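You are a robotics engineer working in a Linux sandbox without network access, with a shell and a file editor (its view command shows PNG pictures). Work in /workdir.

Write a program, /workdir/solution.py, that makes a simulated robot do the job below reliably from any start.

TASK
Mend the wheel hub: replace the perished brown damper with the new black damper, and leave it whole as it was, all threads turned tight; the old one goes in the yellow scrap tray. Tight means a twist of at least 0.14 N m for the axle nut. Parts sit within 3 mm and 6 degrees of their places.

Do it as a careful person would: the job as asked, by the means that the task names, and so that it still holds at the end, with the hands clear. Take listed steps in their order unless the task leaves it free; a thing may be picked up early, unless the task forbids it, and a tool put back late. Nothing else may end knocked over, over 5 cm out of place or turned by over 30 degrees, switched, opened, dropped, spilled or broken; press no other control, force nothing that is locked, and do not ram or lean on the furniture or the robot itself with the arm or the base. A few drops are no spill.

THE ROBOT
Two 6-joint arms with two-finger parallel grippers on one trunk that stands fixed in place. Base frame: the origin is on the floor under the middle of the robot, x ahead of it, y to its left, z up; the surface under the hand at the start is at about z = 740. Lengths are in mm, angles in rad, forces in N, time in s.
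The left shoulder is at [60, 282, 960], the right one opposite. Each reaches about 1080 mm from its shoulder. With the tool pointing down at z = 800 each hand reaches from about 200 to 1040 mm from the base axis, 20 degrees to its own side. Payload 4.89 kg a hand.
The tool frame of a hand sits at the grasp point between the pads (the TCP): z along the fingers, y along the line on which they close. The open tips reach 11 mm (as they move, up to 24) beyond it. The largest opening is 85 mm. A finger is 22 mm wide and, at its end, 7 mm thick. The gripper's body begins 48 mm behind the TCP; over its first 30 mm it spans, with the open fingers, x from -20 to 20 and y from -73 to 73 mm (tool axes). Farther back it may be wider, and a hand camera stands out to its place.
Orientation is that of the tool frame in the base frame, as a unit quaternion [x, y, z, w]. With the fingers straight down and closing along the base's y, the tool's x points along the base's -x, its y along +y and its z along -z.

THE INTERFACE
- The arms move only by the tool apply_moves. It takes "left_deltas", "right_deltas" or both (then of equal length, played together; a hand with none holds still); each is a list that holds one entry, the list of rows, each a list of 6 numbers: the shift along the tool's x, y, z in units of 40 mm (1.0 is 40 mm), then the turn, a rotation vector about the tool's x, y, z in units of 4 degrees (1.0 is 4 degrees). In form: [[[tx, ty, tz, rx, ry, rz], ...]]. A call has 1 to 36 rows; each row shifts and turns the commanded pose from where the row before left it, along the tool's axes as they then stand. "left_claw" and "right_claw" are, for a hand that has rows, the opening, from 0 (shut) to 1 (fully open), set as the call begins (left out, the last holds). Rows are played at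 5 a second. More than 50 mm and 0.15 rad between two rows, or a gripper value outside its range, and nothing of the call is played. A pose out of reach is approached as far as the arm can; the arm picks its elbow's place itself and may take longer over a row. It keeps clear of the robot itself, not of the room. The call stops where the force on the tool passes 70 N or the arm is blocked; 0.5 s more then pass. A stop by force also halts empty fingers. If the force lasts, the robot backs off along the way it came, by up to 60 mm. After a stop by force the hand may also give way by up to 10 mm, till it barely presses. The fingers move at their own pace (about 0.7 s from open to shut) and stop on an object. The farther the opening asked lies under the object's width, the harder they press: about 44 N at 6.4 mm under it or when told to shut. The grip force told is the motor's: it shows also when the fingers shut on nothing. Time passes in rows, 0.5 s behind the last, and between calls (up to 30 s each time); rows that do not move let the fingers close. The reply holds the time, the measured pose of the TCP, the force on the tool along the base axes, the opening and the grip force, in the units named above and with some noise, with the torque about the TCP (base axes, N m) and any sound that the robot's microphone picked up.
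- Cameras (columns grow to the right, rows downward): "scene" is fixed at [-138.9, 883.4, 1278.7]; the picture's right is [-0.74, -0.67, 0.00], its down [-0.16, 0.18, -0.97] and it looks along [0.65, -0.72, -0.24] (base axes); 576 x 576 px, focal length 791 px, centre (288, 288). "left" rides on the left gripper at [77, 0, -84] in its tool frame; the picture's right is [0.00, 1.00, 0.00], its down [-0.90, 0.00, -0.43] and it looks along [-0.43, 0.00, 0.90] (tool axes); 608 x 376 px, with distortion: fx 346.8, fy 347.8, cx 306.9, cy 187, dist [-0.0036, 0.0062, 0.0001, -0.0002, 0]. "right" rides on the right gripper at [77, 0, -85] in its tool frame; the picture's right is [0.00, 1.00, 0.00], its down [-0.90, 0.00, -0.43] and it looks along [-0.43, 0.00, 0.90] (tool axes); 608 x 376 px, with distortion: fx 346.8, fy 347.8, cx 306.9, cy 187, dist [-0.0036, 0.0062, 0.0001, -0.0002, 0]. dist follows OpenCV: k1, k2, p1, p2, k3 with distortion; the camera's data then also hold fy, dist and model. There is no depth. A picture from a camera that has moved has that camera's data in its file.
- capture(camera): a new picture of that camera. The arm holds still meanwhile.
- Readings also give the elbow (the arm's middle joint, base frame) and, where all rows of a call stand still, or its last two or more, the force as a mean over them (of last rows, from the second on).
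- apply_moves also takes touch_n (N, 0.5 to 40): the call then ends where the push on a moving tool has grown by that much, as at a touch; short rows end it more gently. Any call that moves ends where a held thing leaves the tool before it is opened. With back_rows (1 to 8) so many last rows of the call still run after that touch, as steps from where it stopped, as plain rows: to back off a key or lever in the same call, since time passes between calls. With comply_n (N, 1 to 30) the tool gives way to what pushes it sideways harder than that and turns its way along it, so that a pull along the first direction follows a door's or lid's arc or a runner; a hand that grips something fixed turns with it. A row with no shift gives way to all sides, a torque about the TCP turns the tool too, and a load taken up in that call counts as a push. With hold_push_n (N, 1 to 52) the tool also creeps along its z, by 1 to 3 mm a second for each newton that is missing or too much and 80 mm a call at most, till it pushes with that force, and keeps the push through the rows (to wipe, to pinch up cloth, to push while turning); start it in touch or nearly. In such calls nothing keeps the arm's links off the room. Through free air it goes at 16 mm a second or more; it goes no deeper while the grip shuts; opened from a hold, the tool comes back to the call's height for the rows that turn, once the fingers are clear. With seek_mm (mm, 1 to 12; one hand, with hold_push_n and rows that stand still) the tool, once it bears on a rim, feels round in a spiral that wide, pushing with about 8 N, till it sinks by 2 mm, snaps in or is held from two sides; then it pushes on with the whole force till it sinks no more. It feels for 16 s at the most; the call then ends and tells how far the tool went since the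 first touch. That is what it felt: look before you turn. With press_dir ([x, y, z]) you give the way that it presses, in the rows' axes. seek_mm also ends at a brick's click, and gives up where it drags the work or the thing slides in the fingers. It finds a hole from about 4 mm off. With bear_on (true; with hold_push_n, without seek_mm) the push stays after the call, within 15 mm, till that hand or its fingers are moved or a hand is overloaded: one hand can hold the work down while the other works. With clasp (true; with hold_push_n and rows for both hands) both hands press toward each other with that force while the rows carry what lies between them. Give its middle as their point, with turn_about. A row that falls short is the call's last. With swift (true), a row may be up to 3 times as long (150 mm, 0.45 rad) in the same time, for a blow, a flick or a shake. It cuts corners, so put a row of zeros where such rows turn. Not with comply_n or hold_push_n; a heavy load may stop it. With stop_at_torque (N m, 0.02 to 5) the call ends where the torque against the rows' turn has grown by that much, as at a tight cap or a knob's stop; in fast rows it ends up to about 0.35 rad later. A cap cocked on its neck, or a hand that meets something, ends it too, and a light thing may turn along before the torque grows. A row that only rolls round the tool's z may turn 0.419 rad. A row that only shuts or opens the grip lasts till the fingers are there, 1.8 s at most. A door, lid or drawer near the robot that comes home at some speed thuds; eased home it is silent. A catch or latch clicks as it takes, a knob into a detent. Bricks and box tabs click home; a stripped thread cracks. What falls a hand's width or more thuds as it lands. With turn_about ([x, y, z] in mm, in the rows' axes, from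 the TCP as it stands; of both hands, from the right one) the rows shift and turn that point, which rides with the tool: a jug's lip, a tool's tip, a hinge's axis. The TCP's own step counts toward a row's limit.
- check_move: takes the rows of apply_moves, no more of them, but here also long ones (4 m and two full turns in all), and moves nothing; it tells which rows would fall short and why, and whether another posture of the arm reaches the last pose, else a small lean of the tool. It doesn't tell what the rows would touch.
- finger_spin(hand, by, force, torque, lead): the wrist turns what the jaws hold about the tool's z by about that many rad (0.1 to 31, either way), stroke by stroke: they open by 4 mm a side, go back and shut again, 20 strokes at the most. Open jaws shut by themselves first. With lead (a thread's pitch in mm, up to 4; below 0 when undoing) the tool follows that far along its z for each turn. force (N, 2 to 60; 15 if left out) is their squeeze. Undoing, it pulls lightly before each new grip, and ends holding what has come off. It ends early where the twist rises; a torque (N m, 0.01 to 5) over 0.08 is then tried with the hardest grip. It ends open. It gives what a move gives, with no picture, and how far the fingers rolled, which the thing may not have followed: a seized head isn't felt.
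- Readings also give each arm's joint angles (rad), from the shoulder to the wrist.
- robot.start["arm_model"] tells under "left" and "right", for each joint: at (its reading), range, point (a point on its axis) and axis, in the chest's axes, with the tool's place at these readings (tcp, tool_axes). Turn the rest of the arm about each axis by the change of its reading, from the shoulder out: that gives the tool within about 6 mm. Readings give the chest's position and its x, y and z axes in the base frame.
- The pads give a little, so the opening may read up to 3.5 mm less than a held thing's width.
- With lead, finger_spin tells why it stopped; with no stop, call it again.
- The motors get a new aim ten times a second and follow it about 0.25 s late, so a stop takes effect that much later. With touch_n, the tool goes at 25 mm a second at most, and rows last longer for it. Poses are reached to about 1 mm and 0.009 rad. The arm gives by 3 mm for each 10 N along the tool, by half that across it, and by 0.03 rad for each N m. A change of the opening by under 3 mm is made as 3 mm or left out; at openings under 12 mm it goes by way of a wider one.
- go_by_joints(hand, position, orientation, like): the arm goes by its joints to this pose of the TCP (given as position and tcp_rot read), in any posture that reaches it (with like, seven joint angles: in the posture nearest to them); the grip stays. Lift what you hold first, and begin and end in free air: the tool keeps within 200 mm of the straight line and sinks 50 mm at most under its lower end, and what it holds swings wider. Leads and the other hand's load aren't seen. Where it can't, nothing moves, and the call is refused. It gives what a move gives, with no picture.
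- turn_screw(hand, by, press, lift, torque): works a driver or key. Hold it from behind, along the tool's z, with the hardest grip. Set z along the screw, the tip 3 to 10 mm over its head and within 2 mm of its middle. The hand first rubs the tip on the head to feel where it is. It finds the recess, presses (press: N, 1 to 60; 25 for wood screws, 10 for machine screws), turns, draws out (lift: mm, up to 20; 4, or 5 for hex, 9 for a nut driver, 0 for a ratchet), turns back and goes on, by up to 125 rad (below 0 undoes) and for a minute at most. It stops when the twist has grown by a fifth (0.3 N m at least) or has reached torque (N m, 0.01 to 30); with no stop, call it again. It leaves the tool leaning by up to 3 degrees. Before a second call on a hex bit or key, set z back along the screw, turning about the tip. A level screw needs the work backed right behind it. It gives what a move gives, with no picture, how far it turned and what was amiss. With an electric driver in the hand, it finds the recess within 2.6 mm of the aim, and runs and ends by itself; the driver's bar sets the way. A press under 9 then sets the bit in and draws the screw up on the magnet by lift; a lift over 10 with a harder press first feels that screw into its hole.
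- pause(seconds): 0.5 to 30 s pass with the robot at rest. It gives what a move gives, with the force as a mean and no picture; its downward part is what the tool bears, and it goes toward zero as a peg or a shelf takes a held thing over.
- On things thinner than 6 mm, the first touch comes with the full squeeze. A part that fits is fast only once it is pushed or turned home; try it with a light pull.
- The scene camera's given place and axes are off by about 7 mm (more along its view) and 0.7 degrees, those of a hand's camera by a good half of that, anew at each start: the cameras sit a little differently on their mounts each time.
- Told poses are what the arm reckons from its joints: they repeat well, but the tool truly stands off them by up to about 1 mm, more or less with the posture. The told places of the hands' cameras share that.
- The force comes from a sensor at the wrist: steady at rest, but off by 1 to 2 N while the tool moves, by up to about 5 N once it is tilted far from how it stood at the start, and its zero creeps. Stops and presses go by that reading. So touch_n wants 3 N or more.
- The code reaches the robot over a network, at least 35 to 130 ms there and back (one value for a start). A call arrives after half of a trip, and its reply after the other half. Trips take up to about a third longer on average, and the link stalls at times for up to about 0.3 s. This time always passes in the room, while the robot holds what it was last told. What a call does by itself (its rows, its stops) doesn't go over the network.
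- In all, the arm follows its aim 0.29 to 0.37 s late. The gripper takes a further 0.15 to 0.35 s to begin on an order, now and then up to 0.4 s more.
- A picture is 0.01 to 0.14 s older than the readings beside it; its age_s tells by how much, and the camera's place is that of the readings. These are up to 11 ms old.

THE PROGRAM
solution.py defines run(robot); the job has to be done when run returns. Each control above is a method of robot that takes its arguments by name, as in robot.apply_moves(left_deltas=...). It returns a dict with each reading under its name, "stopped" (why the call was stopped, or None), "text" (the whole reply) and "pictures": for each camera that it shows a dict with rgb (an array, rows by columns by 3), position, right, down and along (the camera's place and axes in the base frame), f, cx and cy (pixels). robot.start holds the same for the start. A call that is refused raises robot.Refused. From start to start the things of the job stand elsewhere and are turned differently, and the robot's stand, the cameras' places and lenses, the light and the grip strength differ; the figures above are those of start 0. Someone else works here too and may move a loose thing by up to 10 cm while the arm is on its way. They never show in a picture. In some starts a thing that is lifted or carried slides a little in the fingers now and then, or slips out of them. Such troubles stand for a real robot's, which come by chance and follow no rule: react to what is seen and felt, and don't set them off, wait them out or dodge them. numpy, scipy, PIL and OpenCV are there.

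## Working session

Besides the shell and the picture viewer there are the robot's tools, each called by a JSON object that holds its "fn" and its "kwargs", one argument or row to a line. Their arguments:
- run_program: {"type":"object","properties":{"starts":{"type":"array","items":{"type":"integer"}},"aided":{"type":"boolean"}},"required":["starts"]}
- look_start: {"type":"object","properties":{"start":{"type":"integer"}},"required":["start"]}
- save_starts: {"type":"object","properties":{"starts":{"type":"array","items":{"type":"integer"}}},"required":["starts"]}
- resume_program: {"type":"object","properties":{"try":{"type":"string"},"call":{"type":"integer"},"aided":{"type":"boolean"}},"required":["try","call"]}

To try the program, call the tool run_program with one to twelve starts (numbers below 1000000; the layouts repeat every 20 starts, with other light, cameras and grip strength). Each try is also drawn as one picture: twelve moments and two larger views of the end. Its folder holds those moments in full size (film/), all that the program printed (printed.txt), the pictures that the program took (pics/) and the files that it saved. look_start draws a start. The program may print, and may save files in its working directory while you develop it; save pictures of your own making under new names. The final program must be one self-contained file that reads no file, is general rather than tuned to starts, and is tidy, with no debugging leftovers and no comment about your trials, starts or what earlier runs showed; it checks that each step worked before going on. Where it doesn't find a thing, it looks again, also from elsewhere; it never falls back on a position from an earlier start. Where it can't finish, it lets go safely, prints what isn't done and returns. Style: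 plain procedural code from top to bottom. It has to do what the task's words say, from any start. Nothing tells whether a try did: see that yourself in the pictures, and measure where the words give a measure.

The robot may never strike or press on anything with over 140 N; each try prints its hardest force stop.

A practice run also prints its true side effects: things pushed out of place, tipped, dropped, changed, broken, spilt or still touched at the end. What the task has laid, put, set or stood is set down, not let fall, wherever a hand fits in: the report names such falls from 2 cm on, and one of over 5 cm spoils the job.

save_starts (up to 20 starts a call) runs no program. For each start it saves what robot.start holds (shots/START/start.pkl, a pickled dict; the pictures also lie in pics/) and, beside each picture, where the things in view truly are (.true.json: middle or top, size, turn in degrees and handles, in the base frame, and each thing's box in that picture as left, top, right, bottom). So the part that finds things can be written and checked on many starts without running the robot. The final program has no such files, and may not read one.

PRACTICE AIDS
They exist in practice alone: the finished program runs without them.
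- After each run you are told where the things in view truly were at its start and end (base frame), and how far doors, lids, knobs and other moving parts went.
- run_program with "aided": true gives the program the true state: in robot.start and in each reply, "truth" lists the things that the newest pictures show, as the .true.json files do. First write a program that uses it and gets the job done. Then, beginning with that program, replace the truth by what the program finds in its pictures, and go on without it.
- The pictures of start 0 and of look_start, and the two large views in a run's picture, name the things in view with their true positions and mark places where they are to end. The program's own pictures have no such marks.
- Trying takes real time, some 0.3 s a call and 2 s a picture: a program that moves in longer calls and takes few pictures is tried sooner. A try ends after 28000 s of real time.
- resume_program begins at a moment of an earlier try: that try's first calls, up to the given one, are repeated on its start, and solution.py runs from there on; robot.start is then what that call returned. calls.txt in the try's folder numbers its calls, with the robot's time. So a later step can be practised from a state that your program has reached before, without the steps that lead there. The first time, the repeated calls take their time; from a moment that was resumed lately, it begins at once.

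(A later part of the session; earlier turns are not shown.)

View /tmp/all_scene.png

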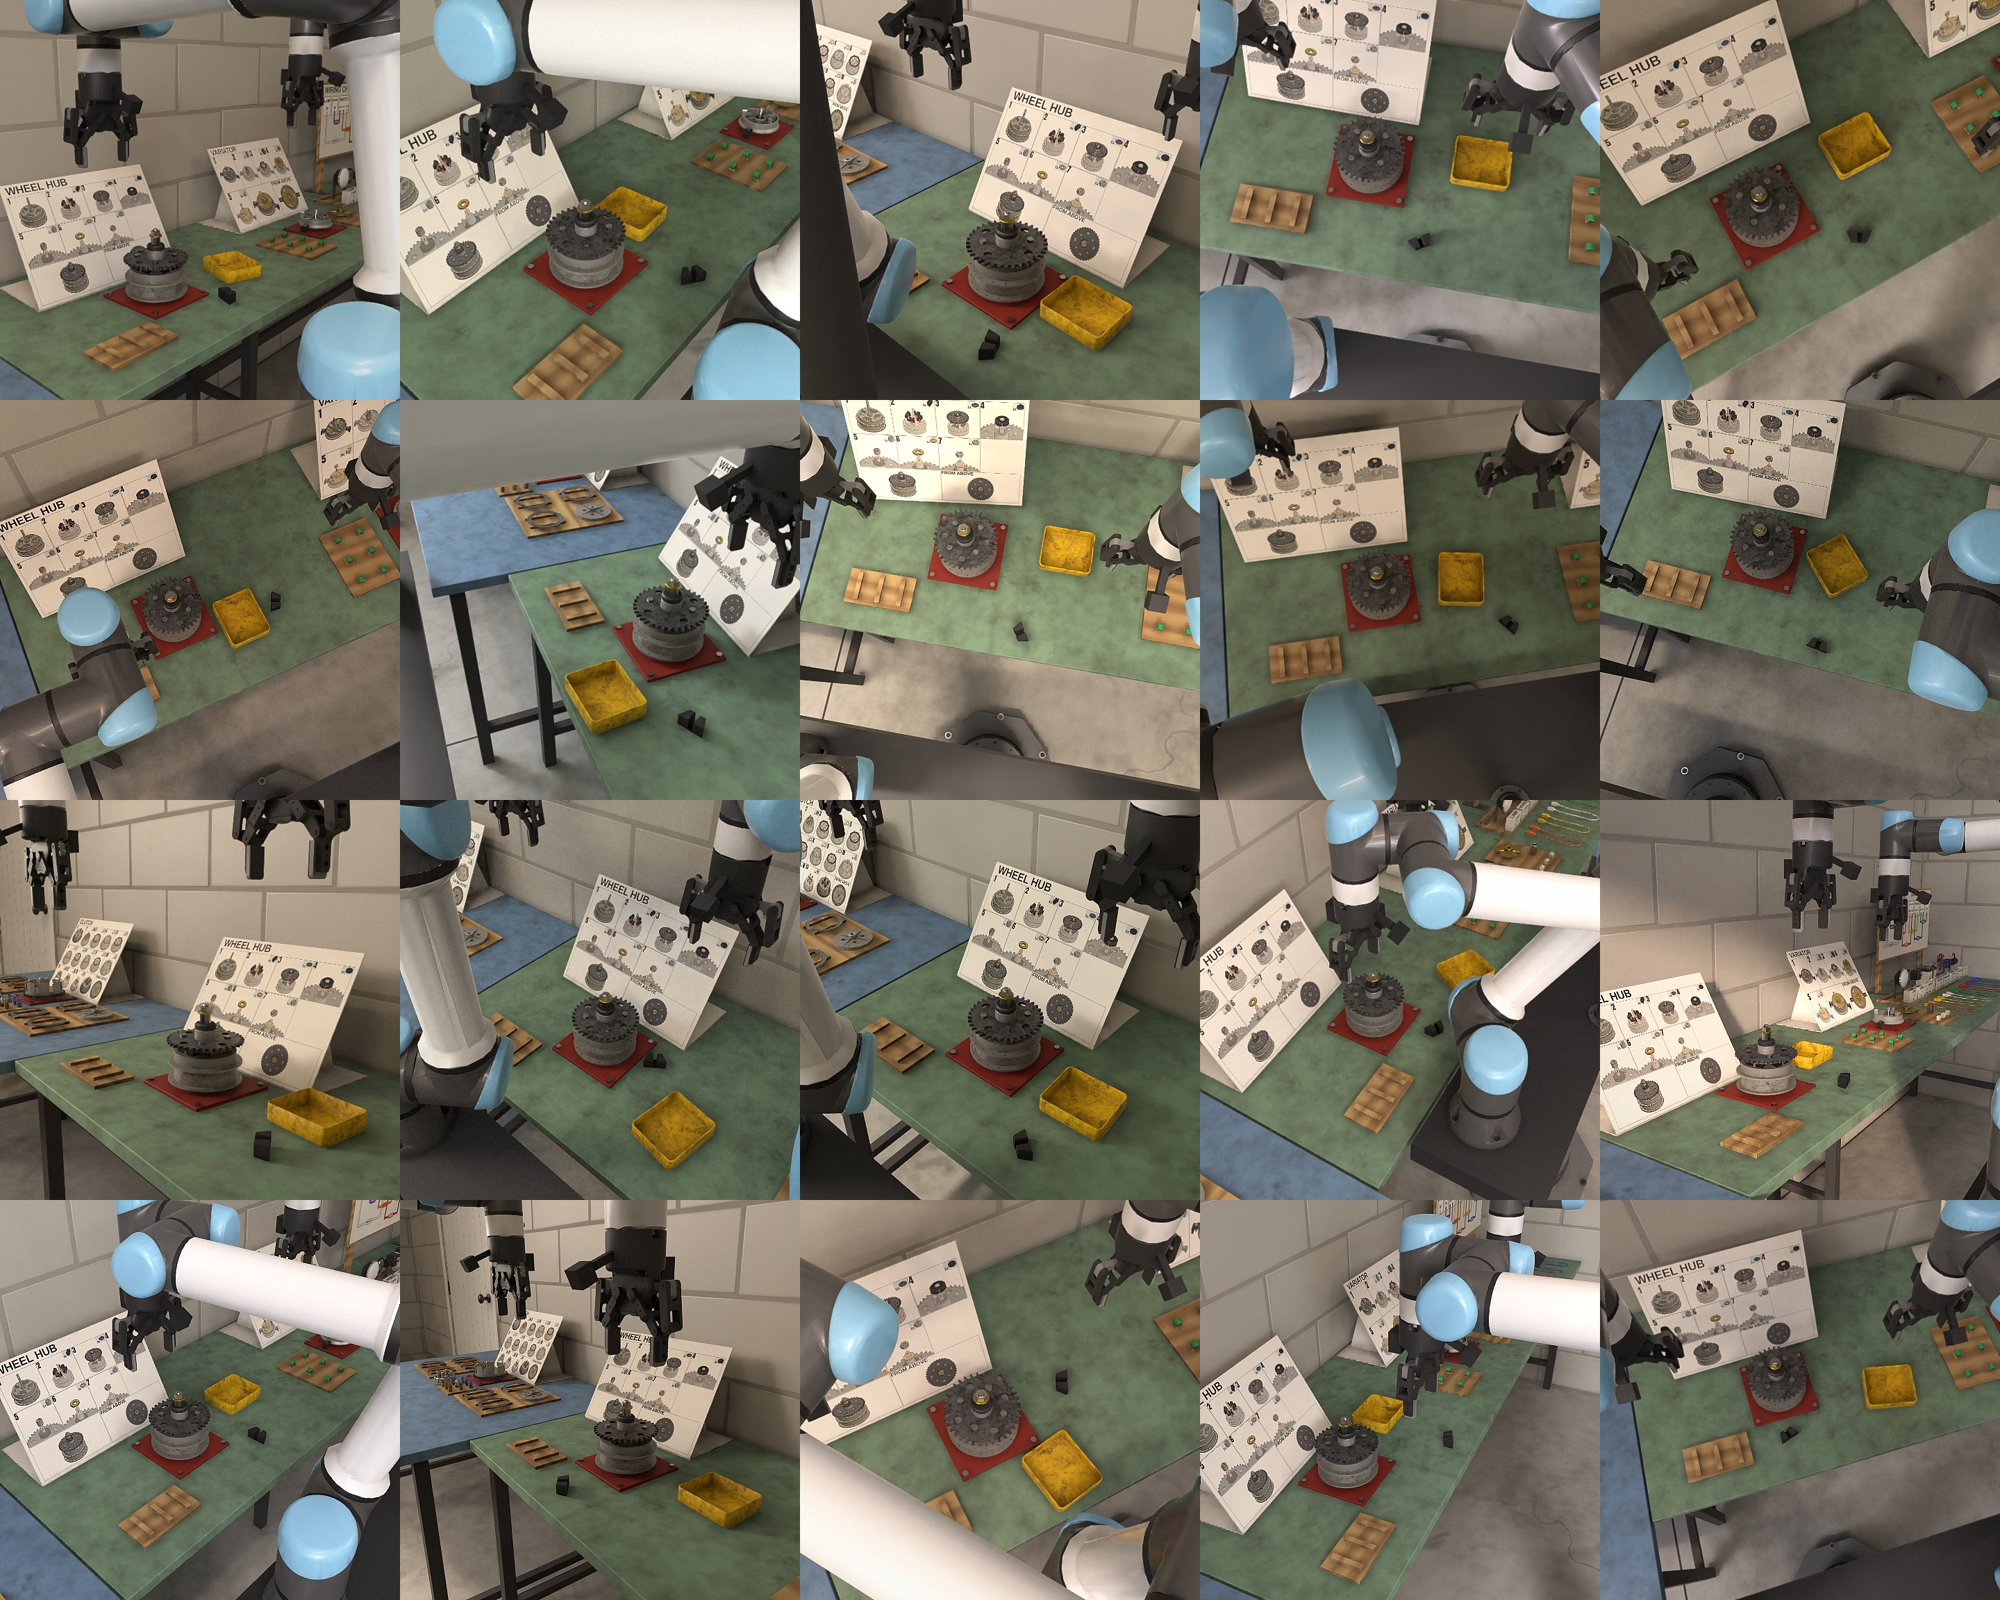

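View /tmp/all_left.png

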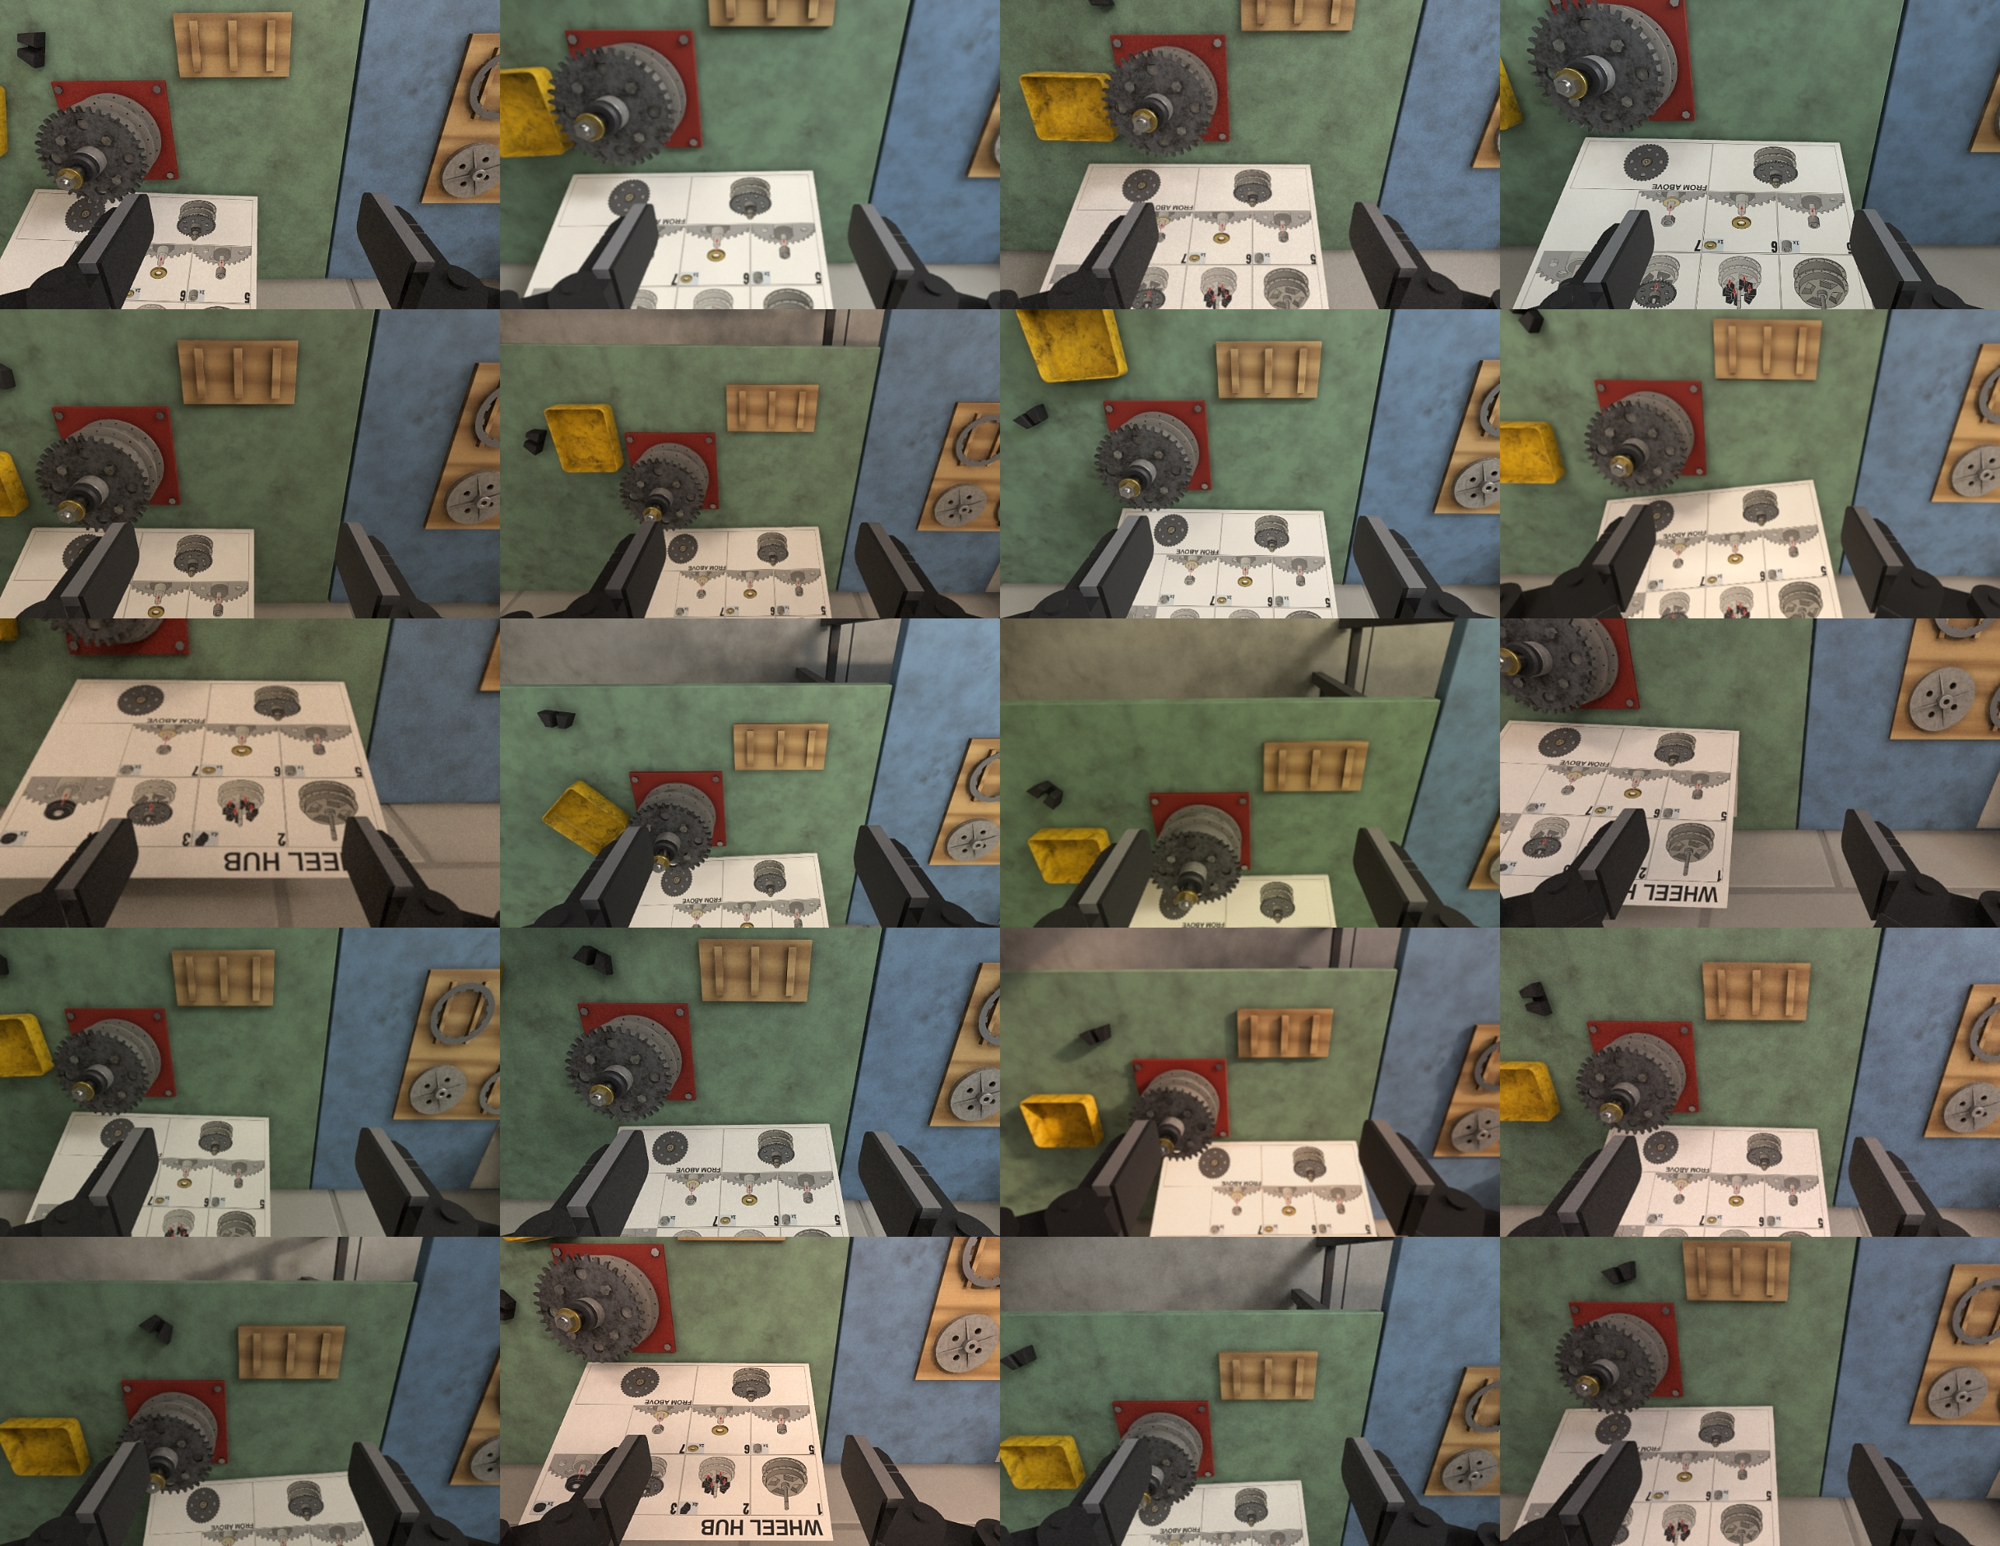

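View /tmp/all_right.png

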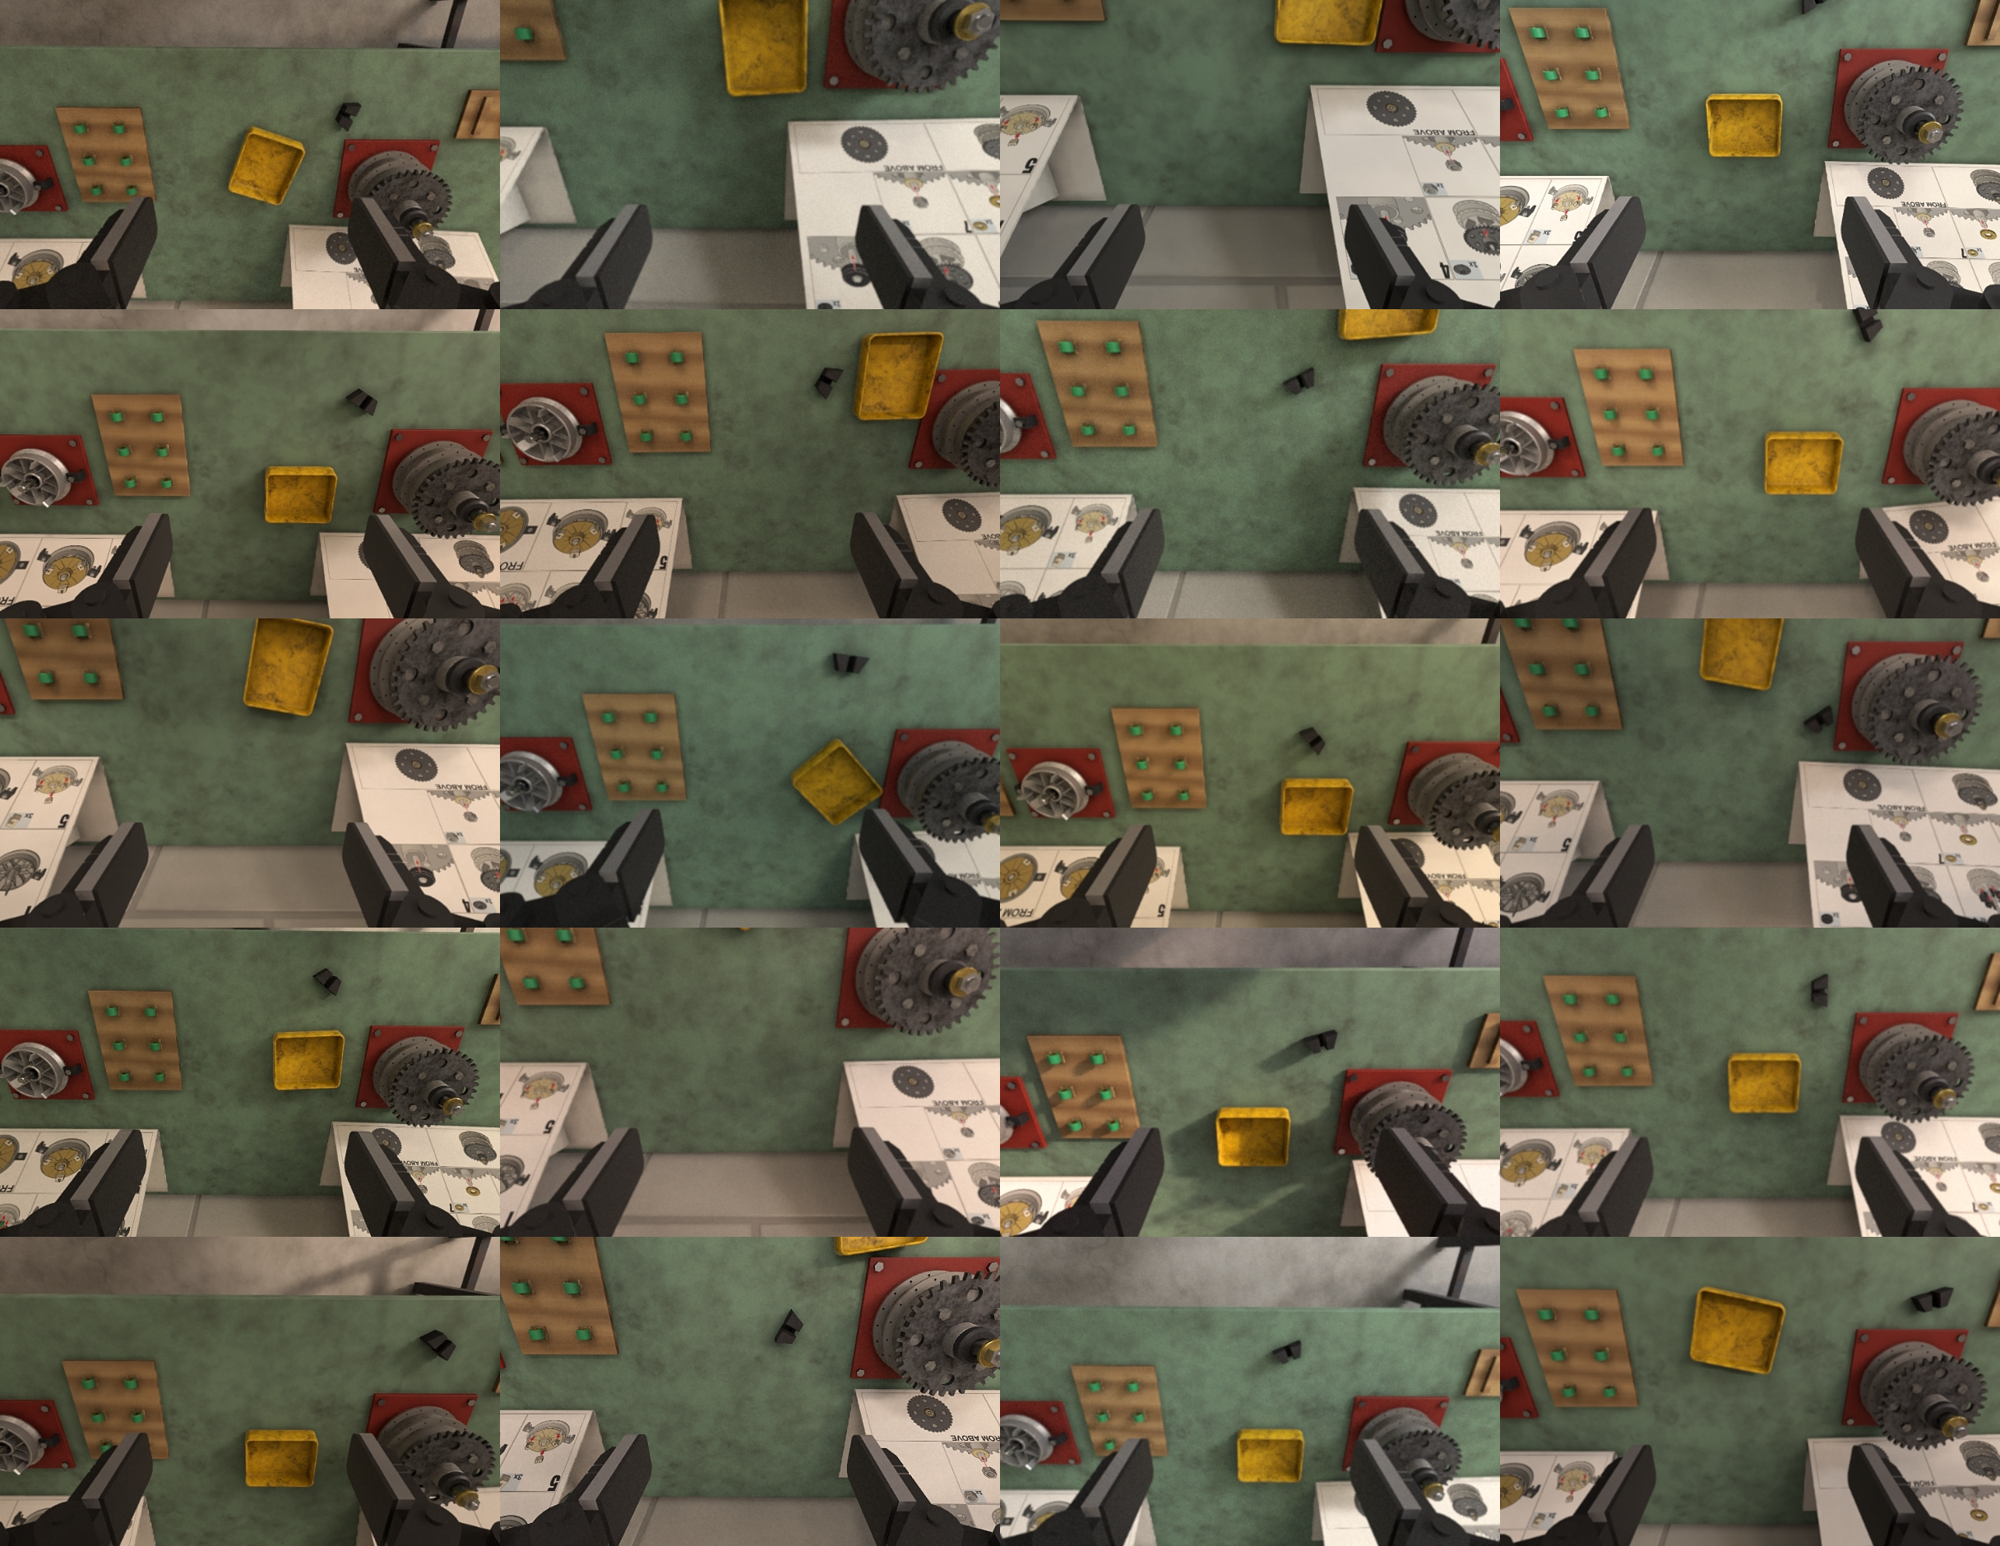

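```bash
mkdir -p /workdir/dev; cd /workdir; cat > dev/base.py <<'EOF'
import numpy as np, cv2, pickle
from scipy.spatial.transform import Rotation as Rot
DOWN = np.diag([-1.0, 1.0, -1.0])
S = {}
def note(r):
    for k, v in r.items():
        if k not in ('pictures',): S[k] = v
    return r
def pose(h):
    return np.array(S[h + '_position'], float), Rot.from_quat(S[h + '_tcp_rot']).as_matrix()
def ori(yaw=0.0, pitch=0.0):
    return Rot.from_euler('z', yaw, degrees=True).as_matrix() @ Rot.from_euler('y', pitch, degrees=True).as_matrix() @ DOWN
def rows_to(p0, R0, p1, R1, step=45.0, turn=0.14):
    rv = Rot.from_matrix(R0.T @ R1).as_rotvec()
    n = int(max(1, np.ceil(np.linalg.norm(p1 - p0) / step), np.ceil(np.linalg.norm(rv) / turn)))
    rows = []; R = R0
    for i in range(n):
        rows.append([float(x) for x in np.r_[R.T @ (p1 - p0) / n / 40, np.degrees(rv / n) / 4]])
        R = R @ Rot.from_rotvec(rv / n).as_matrix()
    return rows
def play(robot, h, rows, claw=None, **kw):
    if claw is not None: kw[h + '_claw'] = float(np.clip(claw / 85.0, 0, 1))
    for i in range(0, len(rows), 36):
        r = note(robot.apply_moves(**{h + '_deltas': [rows[i:i + 36]]}, **kw))
        if r['stopped']: break
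    return r
def move(robot, h, p, R=None, claw=None, step=45.0, **kw):
    p0, R0 = pose(h)
    return play(robot, h, rows_to(p0, R0, np.array(p, float), R0 if R is None else R, step), claw, **kw)
def show(tag, h):
    p, R = pose(h)
    print(tag, 't', S['t'], 'p', p.round(1), 'rv', np.degrees(Rot.from_matrix(R @ DOWN).as_rotvec()).round(1), 'F', S[h + '_wrist_force'], 'M', S[h + '_moment'], 'w', S[h + '_gripper_width'], 'g', S[h + '_finger_force'], 'stop', S['stopped'])
def cam_pose(target, dist, yaw, elev):
    """TCP pose such that the hand camera looks at target from dist, elev deg above the horizon"""
    R = ori(yaw, elev - 64.4)
    along = R @ np.array([-0.432, 0, 0.902])
    c = np.array(target, float) - dist * along
    return c - R @ np.array([77, 0, -84.5]), R
EOF
cat dev/base.py > solution.py; cat >> solution.py <<'EOF'
def run(robot):
    note(robot.start)
    T = {t['name']: t for t in robot.start['truth']}
    print(type(robot.start['truth']), list(T))
    hub = np.array(T['axle nut']['centre'][:2])
    h = 'left'
    def look(target, dist, yaw, elev):
        p, R = cam_pose(target, dist, yaw, elev)
        r = move(robot, h, p, R); print('aim', p.round(1)); show('look', h)
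        print(list(r['pictures']))
        r = robot.capture(camera=h)
        return r
    r = look([*hub, 880], 200, 0, 75)
    print(r['text'], list(r))
    for dy in (0, 200):
        look([hub[0] + 240, hub[1] + dy, 900], 230, 0, 50)
    look([*hub, 880], 250, -45, 65)
    look([*hub, 880], 170, -60, 30)
    look([*hub, 860], 250, -60, 10)
    look([*hub, 880], 170, -60, 5)
    look([*hub, 880], 250, -45, 65)
    look([hub[0]-140, hub[1]+200, 750], 220, 0, 65)
    look([hub[0]-140, hub[1]+200, 750], 420, 0, 65)
    h = 'right'
    d = [t for t in robot.start['truth'] if t['name'] == 'black damper' and t['centre'][2] < 770][0]
    look(d['centre'], 300, 0, 90)
    look(d['centre'], 170, 0, 90)
    look(d['centre'], 170, 0, 55)
    r = move(robot, h, pose(h)[0] + [0, 0, 100])
    print(r['text'])
EOF
```

```text
(no output)
```

{"fn": "run_program", "kwargs": {
  "starts": [0],
  "aided": true
}}

```text
start 0: the program ran to its end; ended at 26 s after 27 calls; force stops 0; side effects: none; picture: runs/002_start0/film.png
truly, at the start (base frame, mm): black damper middle [596.0, -42.0, 753.0], turned 70.0 degrees; black damper middle [737.0, 93.0, 815.0], turned 90.0 degrees; black damper middle [699.0, 55.0, 815.0], turned -180.0 degrees; sprocket carrier middle [737.0, 55.0, 836.0], turned -90.0 degrees; dust cover middle [737.0, 55.0, 867.0], turned -90.0 degrees; axle spacer middle [737.0, 55.0, 882.0], turned -90.0 degrees; thick washer middle [737.0, 55.0, 893.0], turned -90.0 degrees; axle nut middle [737.0, 55.0, 900.0], turned -90.0 degrees; hub scrap top [698.0, -185.0, 744.0], turned -19.0 degrees; ribbed board middle [597.0, 255.0, 748.0], turned -90.0 degrees; yellow scrap tray middle [698.0, -185.0, 757.0], turned -19.0 degrees
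truly, at the end (base frame, mm): black damper middle [596.0, -42.0, 753.0], turned 70.0 degrees; black damper middle [737.0, 93.0, 815.0], turned 90.0 degrees; black damper middle [699.0, 55.0, 815.0], turned -180.0 degrees; sprocket carrier middle [737.0, 55.0, 836.0], turned -90.0 degrees; dust cover middle [737.0, 55.0, 867.0], turned -90.0 degrees; axle spacer middle [737.0, 55.0, 882.0], turned -90.0 degrees; thick washer middle [737.0, 55.0, 893.0], turned -90.0 degrees; axle nut middle [737.0, 55.0, 900.0], turned -90.0 degrees; hub scrap top [698.0, -185.0, 744.0], turned -19.0 degrees; yellow scrap tray middle [698.0, -185.0, 757.0], turned -19.0 degrees; ribbed board middle [597.0, 255.0, 748.0], turned -90.0 degrees; leaflet middle [954.0, 77.0, 873.0], turned -93.0 degrees; green roller middle [622.0, -450.0, 758.0], turned -90.0 degrees; green roller middle [687.0, -450.0, 758.0], turned -90.0 degrees
5.7 1013.3] rv [ -0.8 -14.6   0. ] F [0.1, 0.2, 0.4] M [-0.02, 0.0, 0.02] w 85.2 g 0.0 stop None
[]
aim [ 924.8  255.  1013.5]
look t 5.9 p [ 925.9  254.2 1015.8] rv [  0.2 -14.1  -0.2] F [0.1, 0.3, 0.6] M [-0.02, 0.02, 0.02] w 85.2 g 0.0 stop None
[]
aim [ 716.1   75.9 1021.3]
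look t 8.1 p [ 717.    75.6 1020.4] rv [  0.5   0.6 -44.8] F [-0.4, 0.6, 0.0] M [-0.05, -0.06, -0.01] w 85.2 g 0.1 stop None
[]
aim [719.   86.1 938.8]
look t 10.0 p [718.2  85.5 939.2] rv [-17.9 -30.9 -58.2] F [0.0, 0.6, 1.0] M [0.03, 0.09, 0.02] w 85.2 g 0.1 stop None
[]
aim [670.7 169.9 916.9]
look t 11.4 p [671.4 170.3 916.1] rv [-28.3 -49.3 -55.2] F [-0.6, 1.6, 1.4] M [0.04, 0.1, 0.06] w 85.2 g 0.0 stop None
[]
aim [708.3 104.7 918.1]
look t 12.7 p [707.6 104.2 917.7] rv [-31.3 -53.5 -54.5] F [-1.2, 2.1, 1.9] M [0.05, 0.1, 0.08] w 85.2 g 0.1 stop None
[]
aim [ 716.1   75.9 1021.3]
look t 15.2 p [ 716.5   76.8 1022.1] rv [  0.1   0.5 -44.7] F [-0.4, 0.3, -0.2] M [-0.04, -0.04, -0.01] w 85.2 g 0.1 stop None
[]
aim [580.2 255.  864.1]
look t 17.4 p [581.  254.9 864.4] rv [-0.5  0.5 -0.3] F [0.2, 0.1, 0.1] M [-0.01, 0.05, 0.0] w 85.2 g 0.1 stop None
[]
aim [ 495.6  255.  1045.4]
look t 19.3 p [ 495.2  253.3 1045.1] rv [0.3 0.3 0. ] F [0.1, 0.7, -0.2] M [-0.08, 0.03, 0.0] w 85.2 g 0.1 stop None
[]
aim [629.  -42.  943.6]
look t 21.6 p [629.7 -41.4 943.7] rv [-0.1 25.7 -0.1] F [0.8, -0.4, 0.6] M [0.06, 0.07, -0.02] w 85.2 g 0.0 stop None
[]
aim [629.  -42.  813.5]
look t 23.1 p [629.2 -42.  813.8] rv [ 0.  25.9 -0.2] F [0.8, -0.2, 0.8] M [0.03, 0.08, -0.02] w 85.2 g 0.1 stop None
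[]
aim [588.3 -42.  821.5]
look t 24.9 p [587.8 -42.4 822. ] rv [ 0.3 -9.8  0.3] F [0.3, -0.1, 0.2] M [0.02, 0.04, 0.0] w 85.2 g 0.1 stop None
[]
t: 26.4
left_position: [495.4, 253.3, 1044.9]
left_tcp_rot: [0.0, 1.0, 0.003, -0.005]
left_wrist_force: [0.2, 0.4, 0.2]
left_moment: [-0.05, 0.05, -0.01]
left_gripper_width: 85.2
left_finger_force: 0.2
left_joint angles: [0.077, -0.072, 0.0, 1.89, 1.806, 1.576, 0.077]
left_elbow: [28.9, 415.0, 1384.0]
right_position: [587.5, -42.1, 921.5]
right_tcp_rot: [-0.003, 0.996, 0.003, 0.085]
right_wrist_force: [0.2, -0.4, -0.1]
right_moment: [0.04, 0.01, 0.0]
right_gripper_width: 85.2
right_finger_force: 0.0
right_joint angles: [0.438, 0.407, 0.0, 1.717, 2.279, 1.637, 0.428]
right_elbow: [209.1, -341.9, 1350.2]
right joints allow a turn about the tool's z of: [2.618, -3.491]
chest position: [-0.1, -0.0, 959.9]
chest axes: [[1.0, 0.0, 0.0], [0.0, 1.0, 0.0], [0.0, 0.0, 1.0]]
```

```bash
cd /workdir; ls runs runs/*/ runs/*/pics; head -50 runs/002_start0/printed.txt; cat runs/002_start0/calls.txt | head -8 | cut -c1-300
cat > dev/mont.py <<'EOF'
import sys
from PIL import Image, ImageDraw
out, n, scale = sys.argv[1], int(sys.argv[2]), float(sys.argv[3])
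fs = sys.argv[4:]
ims = [Image.open(f).convert('RGB') for f in fs]
ims = [im.resize((int(im.width*scale), int(im.height*scale)), Image.LANCZOS) for im in ims]
w, h = max(i.width for i in ims), max(i.height for i in ims)
M = Image.new('RGB', (w*n, h*((len(ims)+n-1)//n)))
for i, im in enumerate(ims):
    ImageDraw.Draw(im).text((3,3), '/'.join(fs[i].split('/')[-3::2]), fill=(255,255,0))
    M.paste(im, ((i % n)*w, (i//n)*h))
M.save(out)
EOF
python3 dev/mont.py /tmp/m.png 3 1 runs/002_start0/pics/0{0[1-9],[1-9]?}_*.png
```

```text
runs:
002_start0

runs/002_start0/:
calls.txt
film
film.png
pics
printed.txt
solution.py

runs/002_start0/pics:
000_left.json
000_left.png
000_right.json
000_right.png
000_scene.json
000_scene.png
002_left.json
002_left.png
004_left.json
004_left.png
007_left.json
007_left.png
009_left.json
009_left.png
011_left.json
011_left.png
014_left.json
014_left.png
016_left.json
016_left.png
018_left.json
018_left.png
021_left.json
021_left.png
023_left.json
023_left.png
025_right.json
025_right.png
028_right.json
028_right.png
030_right.json
030_right.png
<class 'list'> ['black damper', 'sprocket carrier', 'dust cover', 'axle spacer', 'thick washer', 'axle nut', 'hub scrap', 'ribbed board', 'yellow scrap tray']
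aim [745.4  55.  976. ]
look t 2.1 p [744.7  54.8 975.5] rv [ 0.3 10.4  0.1] F [-0.4, 0.3, 0.5] M [-0.04, -0.05, -0.03] w 85.2 g 0.0 stop None
[]
taken ['stopped', 'text', 'taken', 'truth', 'pictures']
aim [ 924.8   55.  1013.5]
look t 4.0 p [ 923.8   55.7 1013.3] rv [ -0.8 -14.6   0. ] F [0.1, 0.2, 0.4] M [-0.02, 0.0, 0.02] w 85.2 g 0.0 stop None
[]
aim [ 924.8  255.  1013.5]
look t 5.9 p [ 925.9  254.2 1015.8] rv [  0.2 -14.1  -0.2] F [0.1, 0.3, 0.6] M [-0.02, 0.02, 0.02] w 85.2 g 0.0 stop None
[]
aim [ 716.1   75.9 1021.3]
look t 8.1 p [ 717.    75.6 1020.4] rv [  0.5   0.6 -44.8] F [-0.4, 0.6, 0.0] M [-0.05, -0.06, -0.01] w 85.2 g 0.1 stop None
[]
aim [719.   86.1 938.8]
look t 10.0 p [718.2  85.5 939.2] rv [-17.9 -30.9 -58.2] F [0.0, 0.6, 1.0] M [0.03, 0.09, 0.02] w 85.2 g 0.1 stop None
[]
aim [670.7 169.9 916.9]
look t 11.4 p [671.4 170.3 916.1] rv [-28.3 -49.3 -55.2] F [-0.6, 1.6, 1.4] M [0.04, 0.1, 0.06] w 85.2 g 0.0 stop None
[]
aim [708.3 104.7 918.1]
look t 12.7 p [707.6 104.2 917.7] rv [-31.3 -53.5 -54.5] F [-1.2, 2.1, 1.9] M [0.05, 0.1, 0.08] w 85.2 g 0.1 stop None
[]
aim [ 716.1   75.9 1021.3]
look t 15.2 p [ 716.5   76.8 1022.1] rv [  0.1   0.5 -44.7] F [-0.4, 0.3, -0.2] M [-0.04, -0.04, -0.01] w 85.2 g 0.1 stop None
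[]
aim [580.2 255.  864.1]
look t 17.4 p [581.  254.9 864.4] rv [-0.5  0.5 -0.3] F [0.2, 0.1, 0.1] M [-0.01, 0.05, 0.0] w 85.2 g 0.1 stop None
[]
aim [ 495.6  255.  1045.4]
look t 19.3 p [ 495.2  253.3 1045.1] rv [0.3 0.3 0. ] F [0.1, 0.7, -0.2] M [-0.08, 0.03, 0.0] w 85.2 g 0.1 stop None
[]
aim [629.  -42.  943.6]
look t 21.6 p [629.7 -41.4 943.7] rv [-0.1 25.7 -0.1] F [0.8, -0.4, 0.6] M [0.06, 0.07, -0.02] w 85.2 g 0.0 stop None
[]
aim [629.  -42.  813.5]
look t 23.1 p [629.2 -42.  813.8] rv [ 0.  25.9 -0.2] F [0.8, -0.2, 0.8] M [0.03, 0.08, -0.02] w 85.2 g 0.1 stop None
[]
aim [588.3 -42.  821.5]
look t 24.9 p [587.8 -42.4 822. ] rv [ 0.3 -9.8  0.3] F [0.3, -0.1, 0.2] M [0.02, 0.04, 0.0] w 85.2 g 0.1 stop None
[]
t: 26.4
left_position: [495.4, 253.3, 1044.9]
left_tcp_rot: [0.0, 1.0, 0.003, -0.005]
left_wrist_force: [0.2, 0.4, 0.2]
left_moment: [-0.05, 0.05, -0.01]
left_gripper_width: 85.2
left_finger_force: 0.2
left_joint angles: [0.077, -0.072, 0.0, 1.89, 1.806, 1.576, 0.077]
left_elbow: [28.9, 415.0, 1384.0]
1 2.1 s apply_moves
2 2.2 s capture
3 4.0 s apply_moves
4 4.1 s capture
5 5.9 s apply_moves
6 6.0 s capture
7 8.1 s apply_moves
8 8.2 s capture
```

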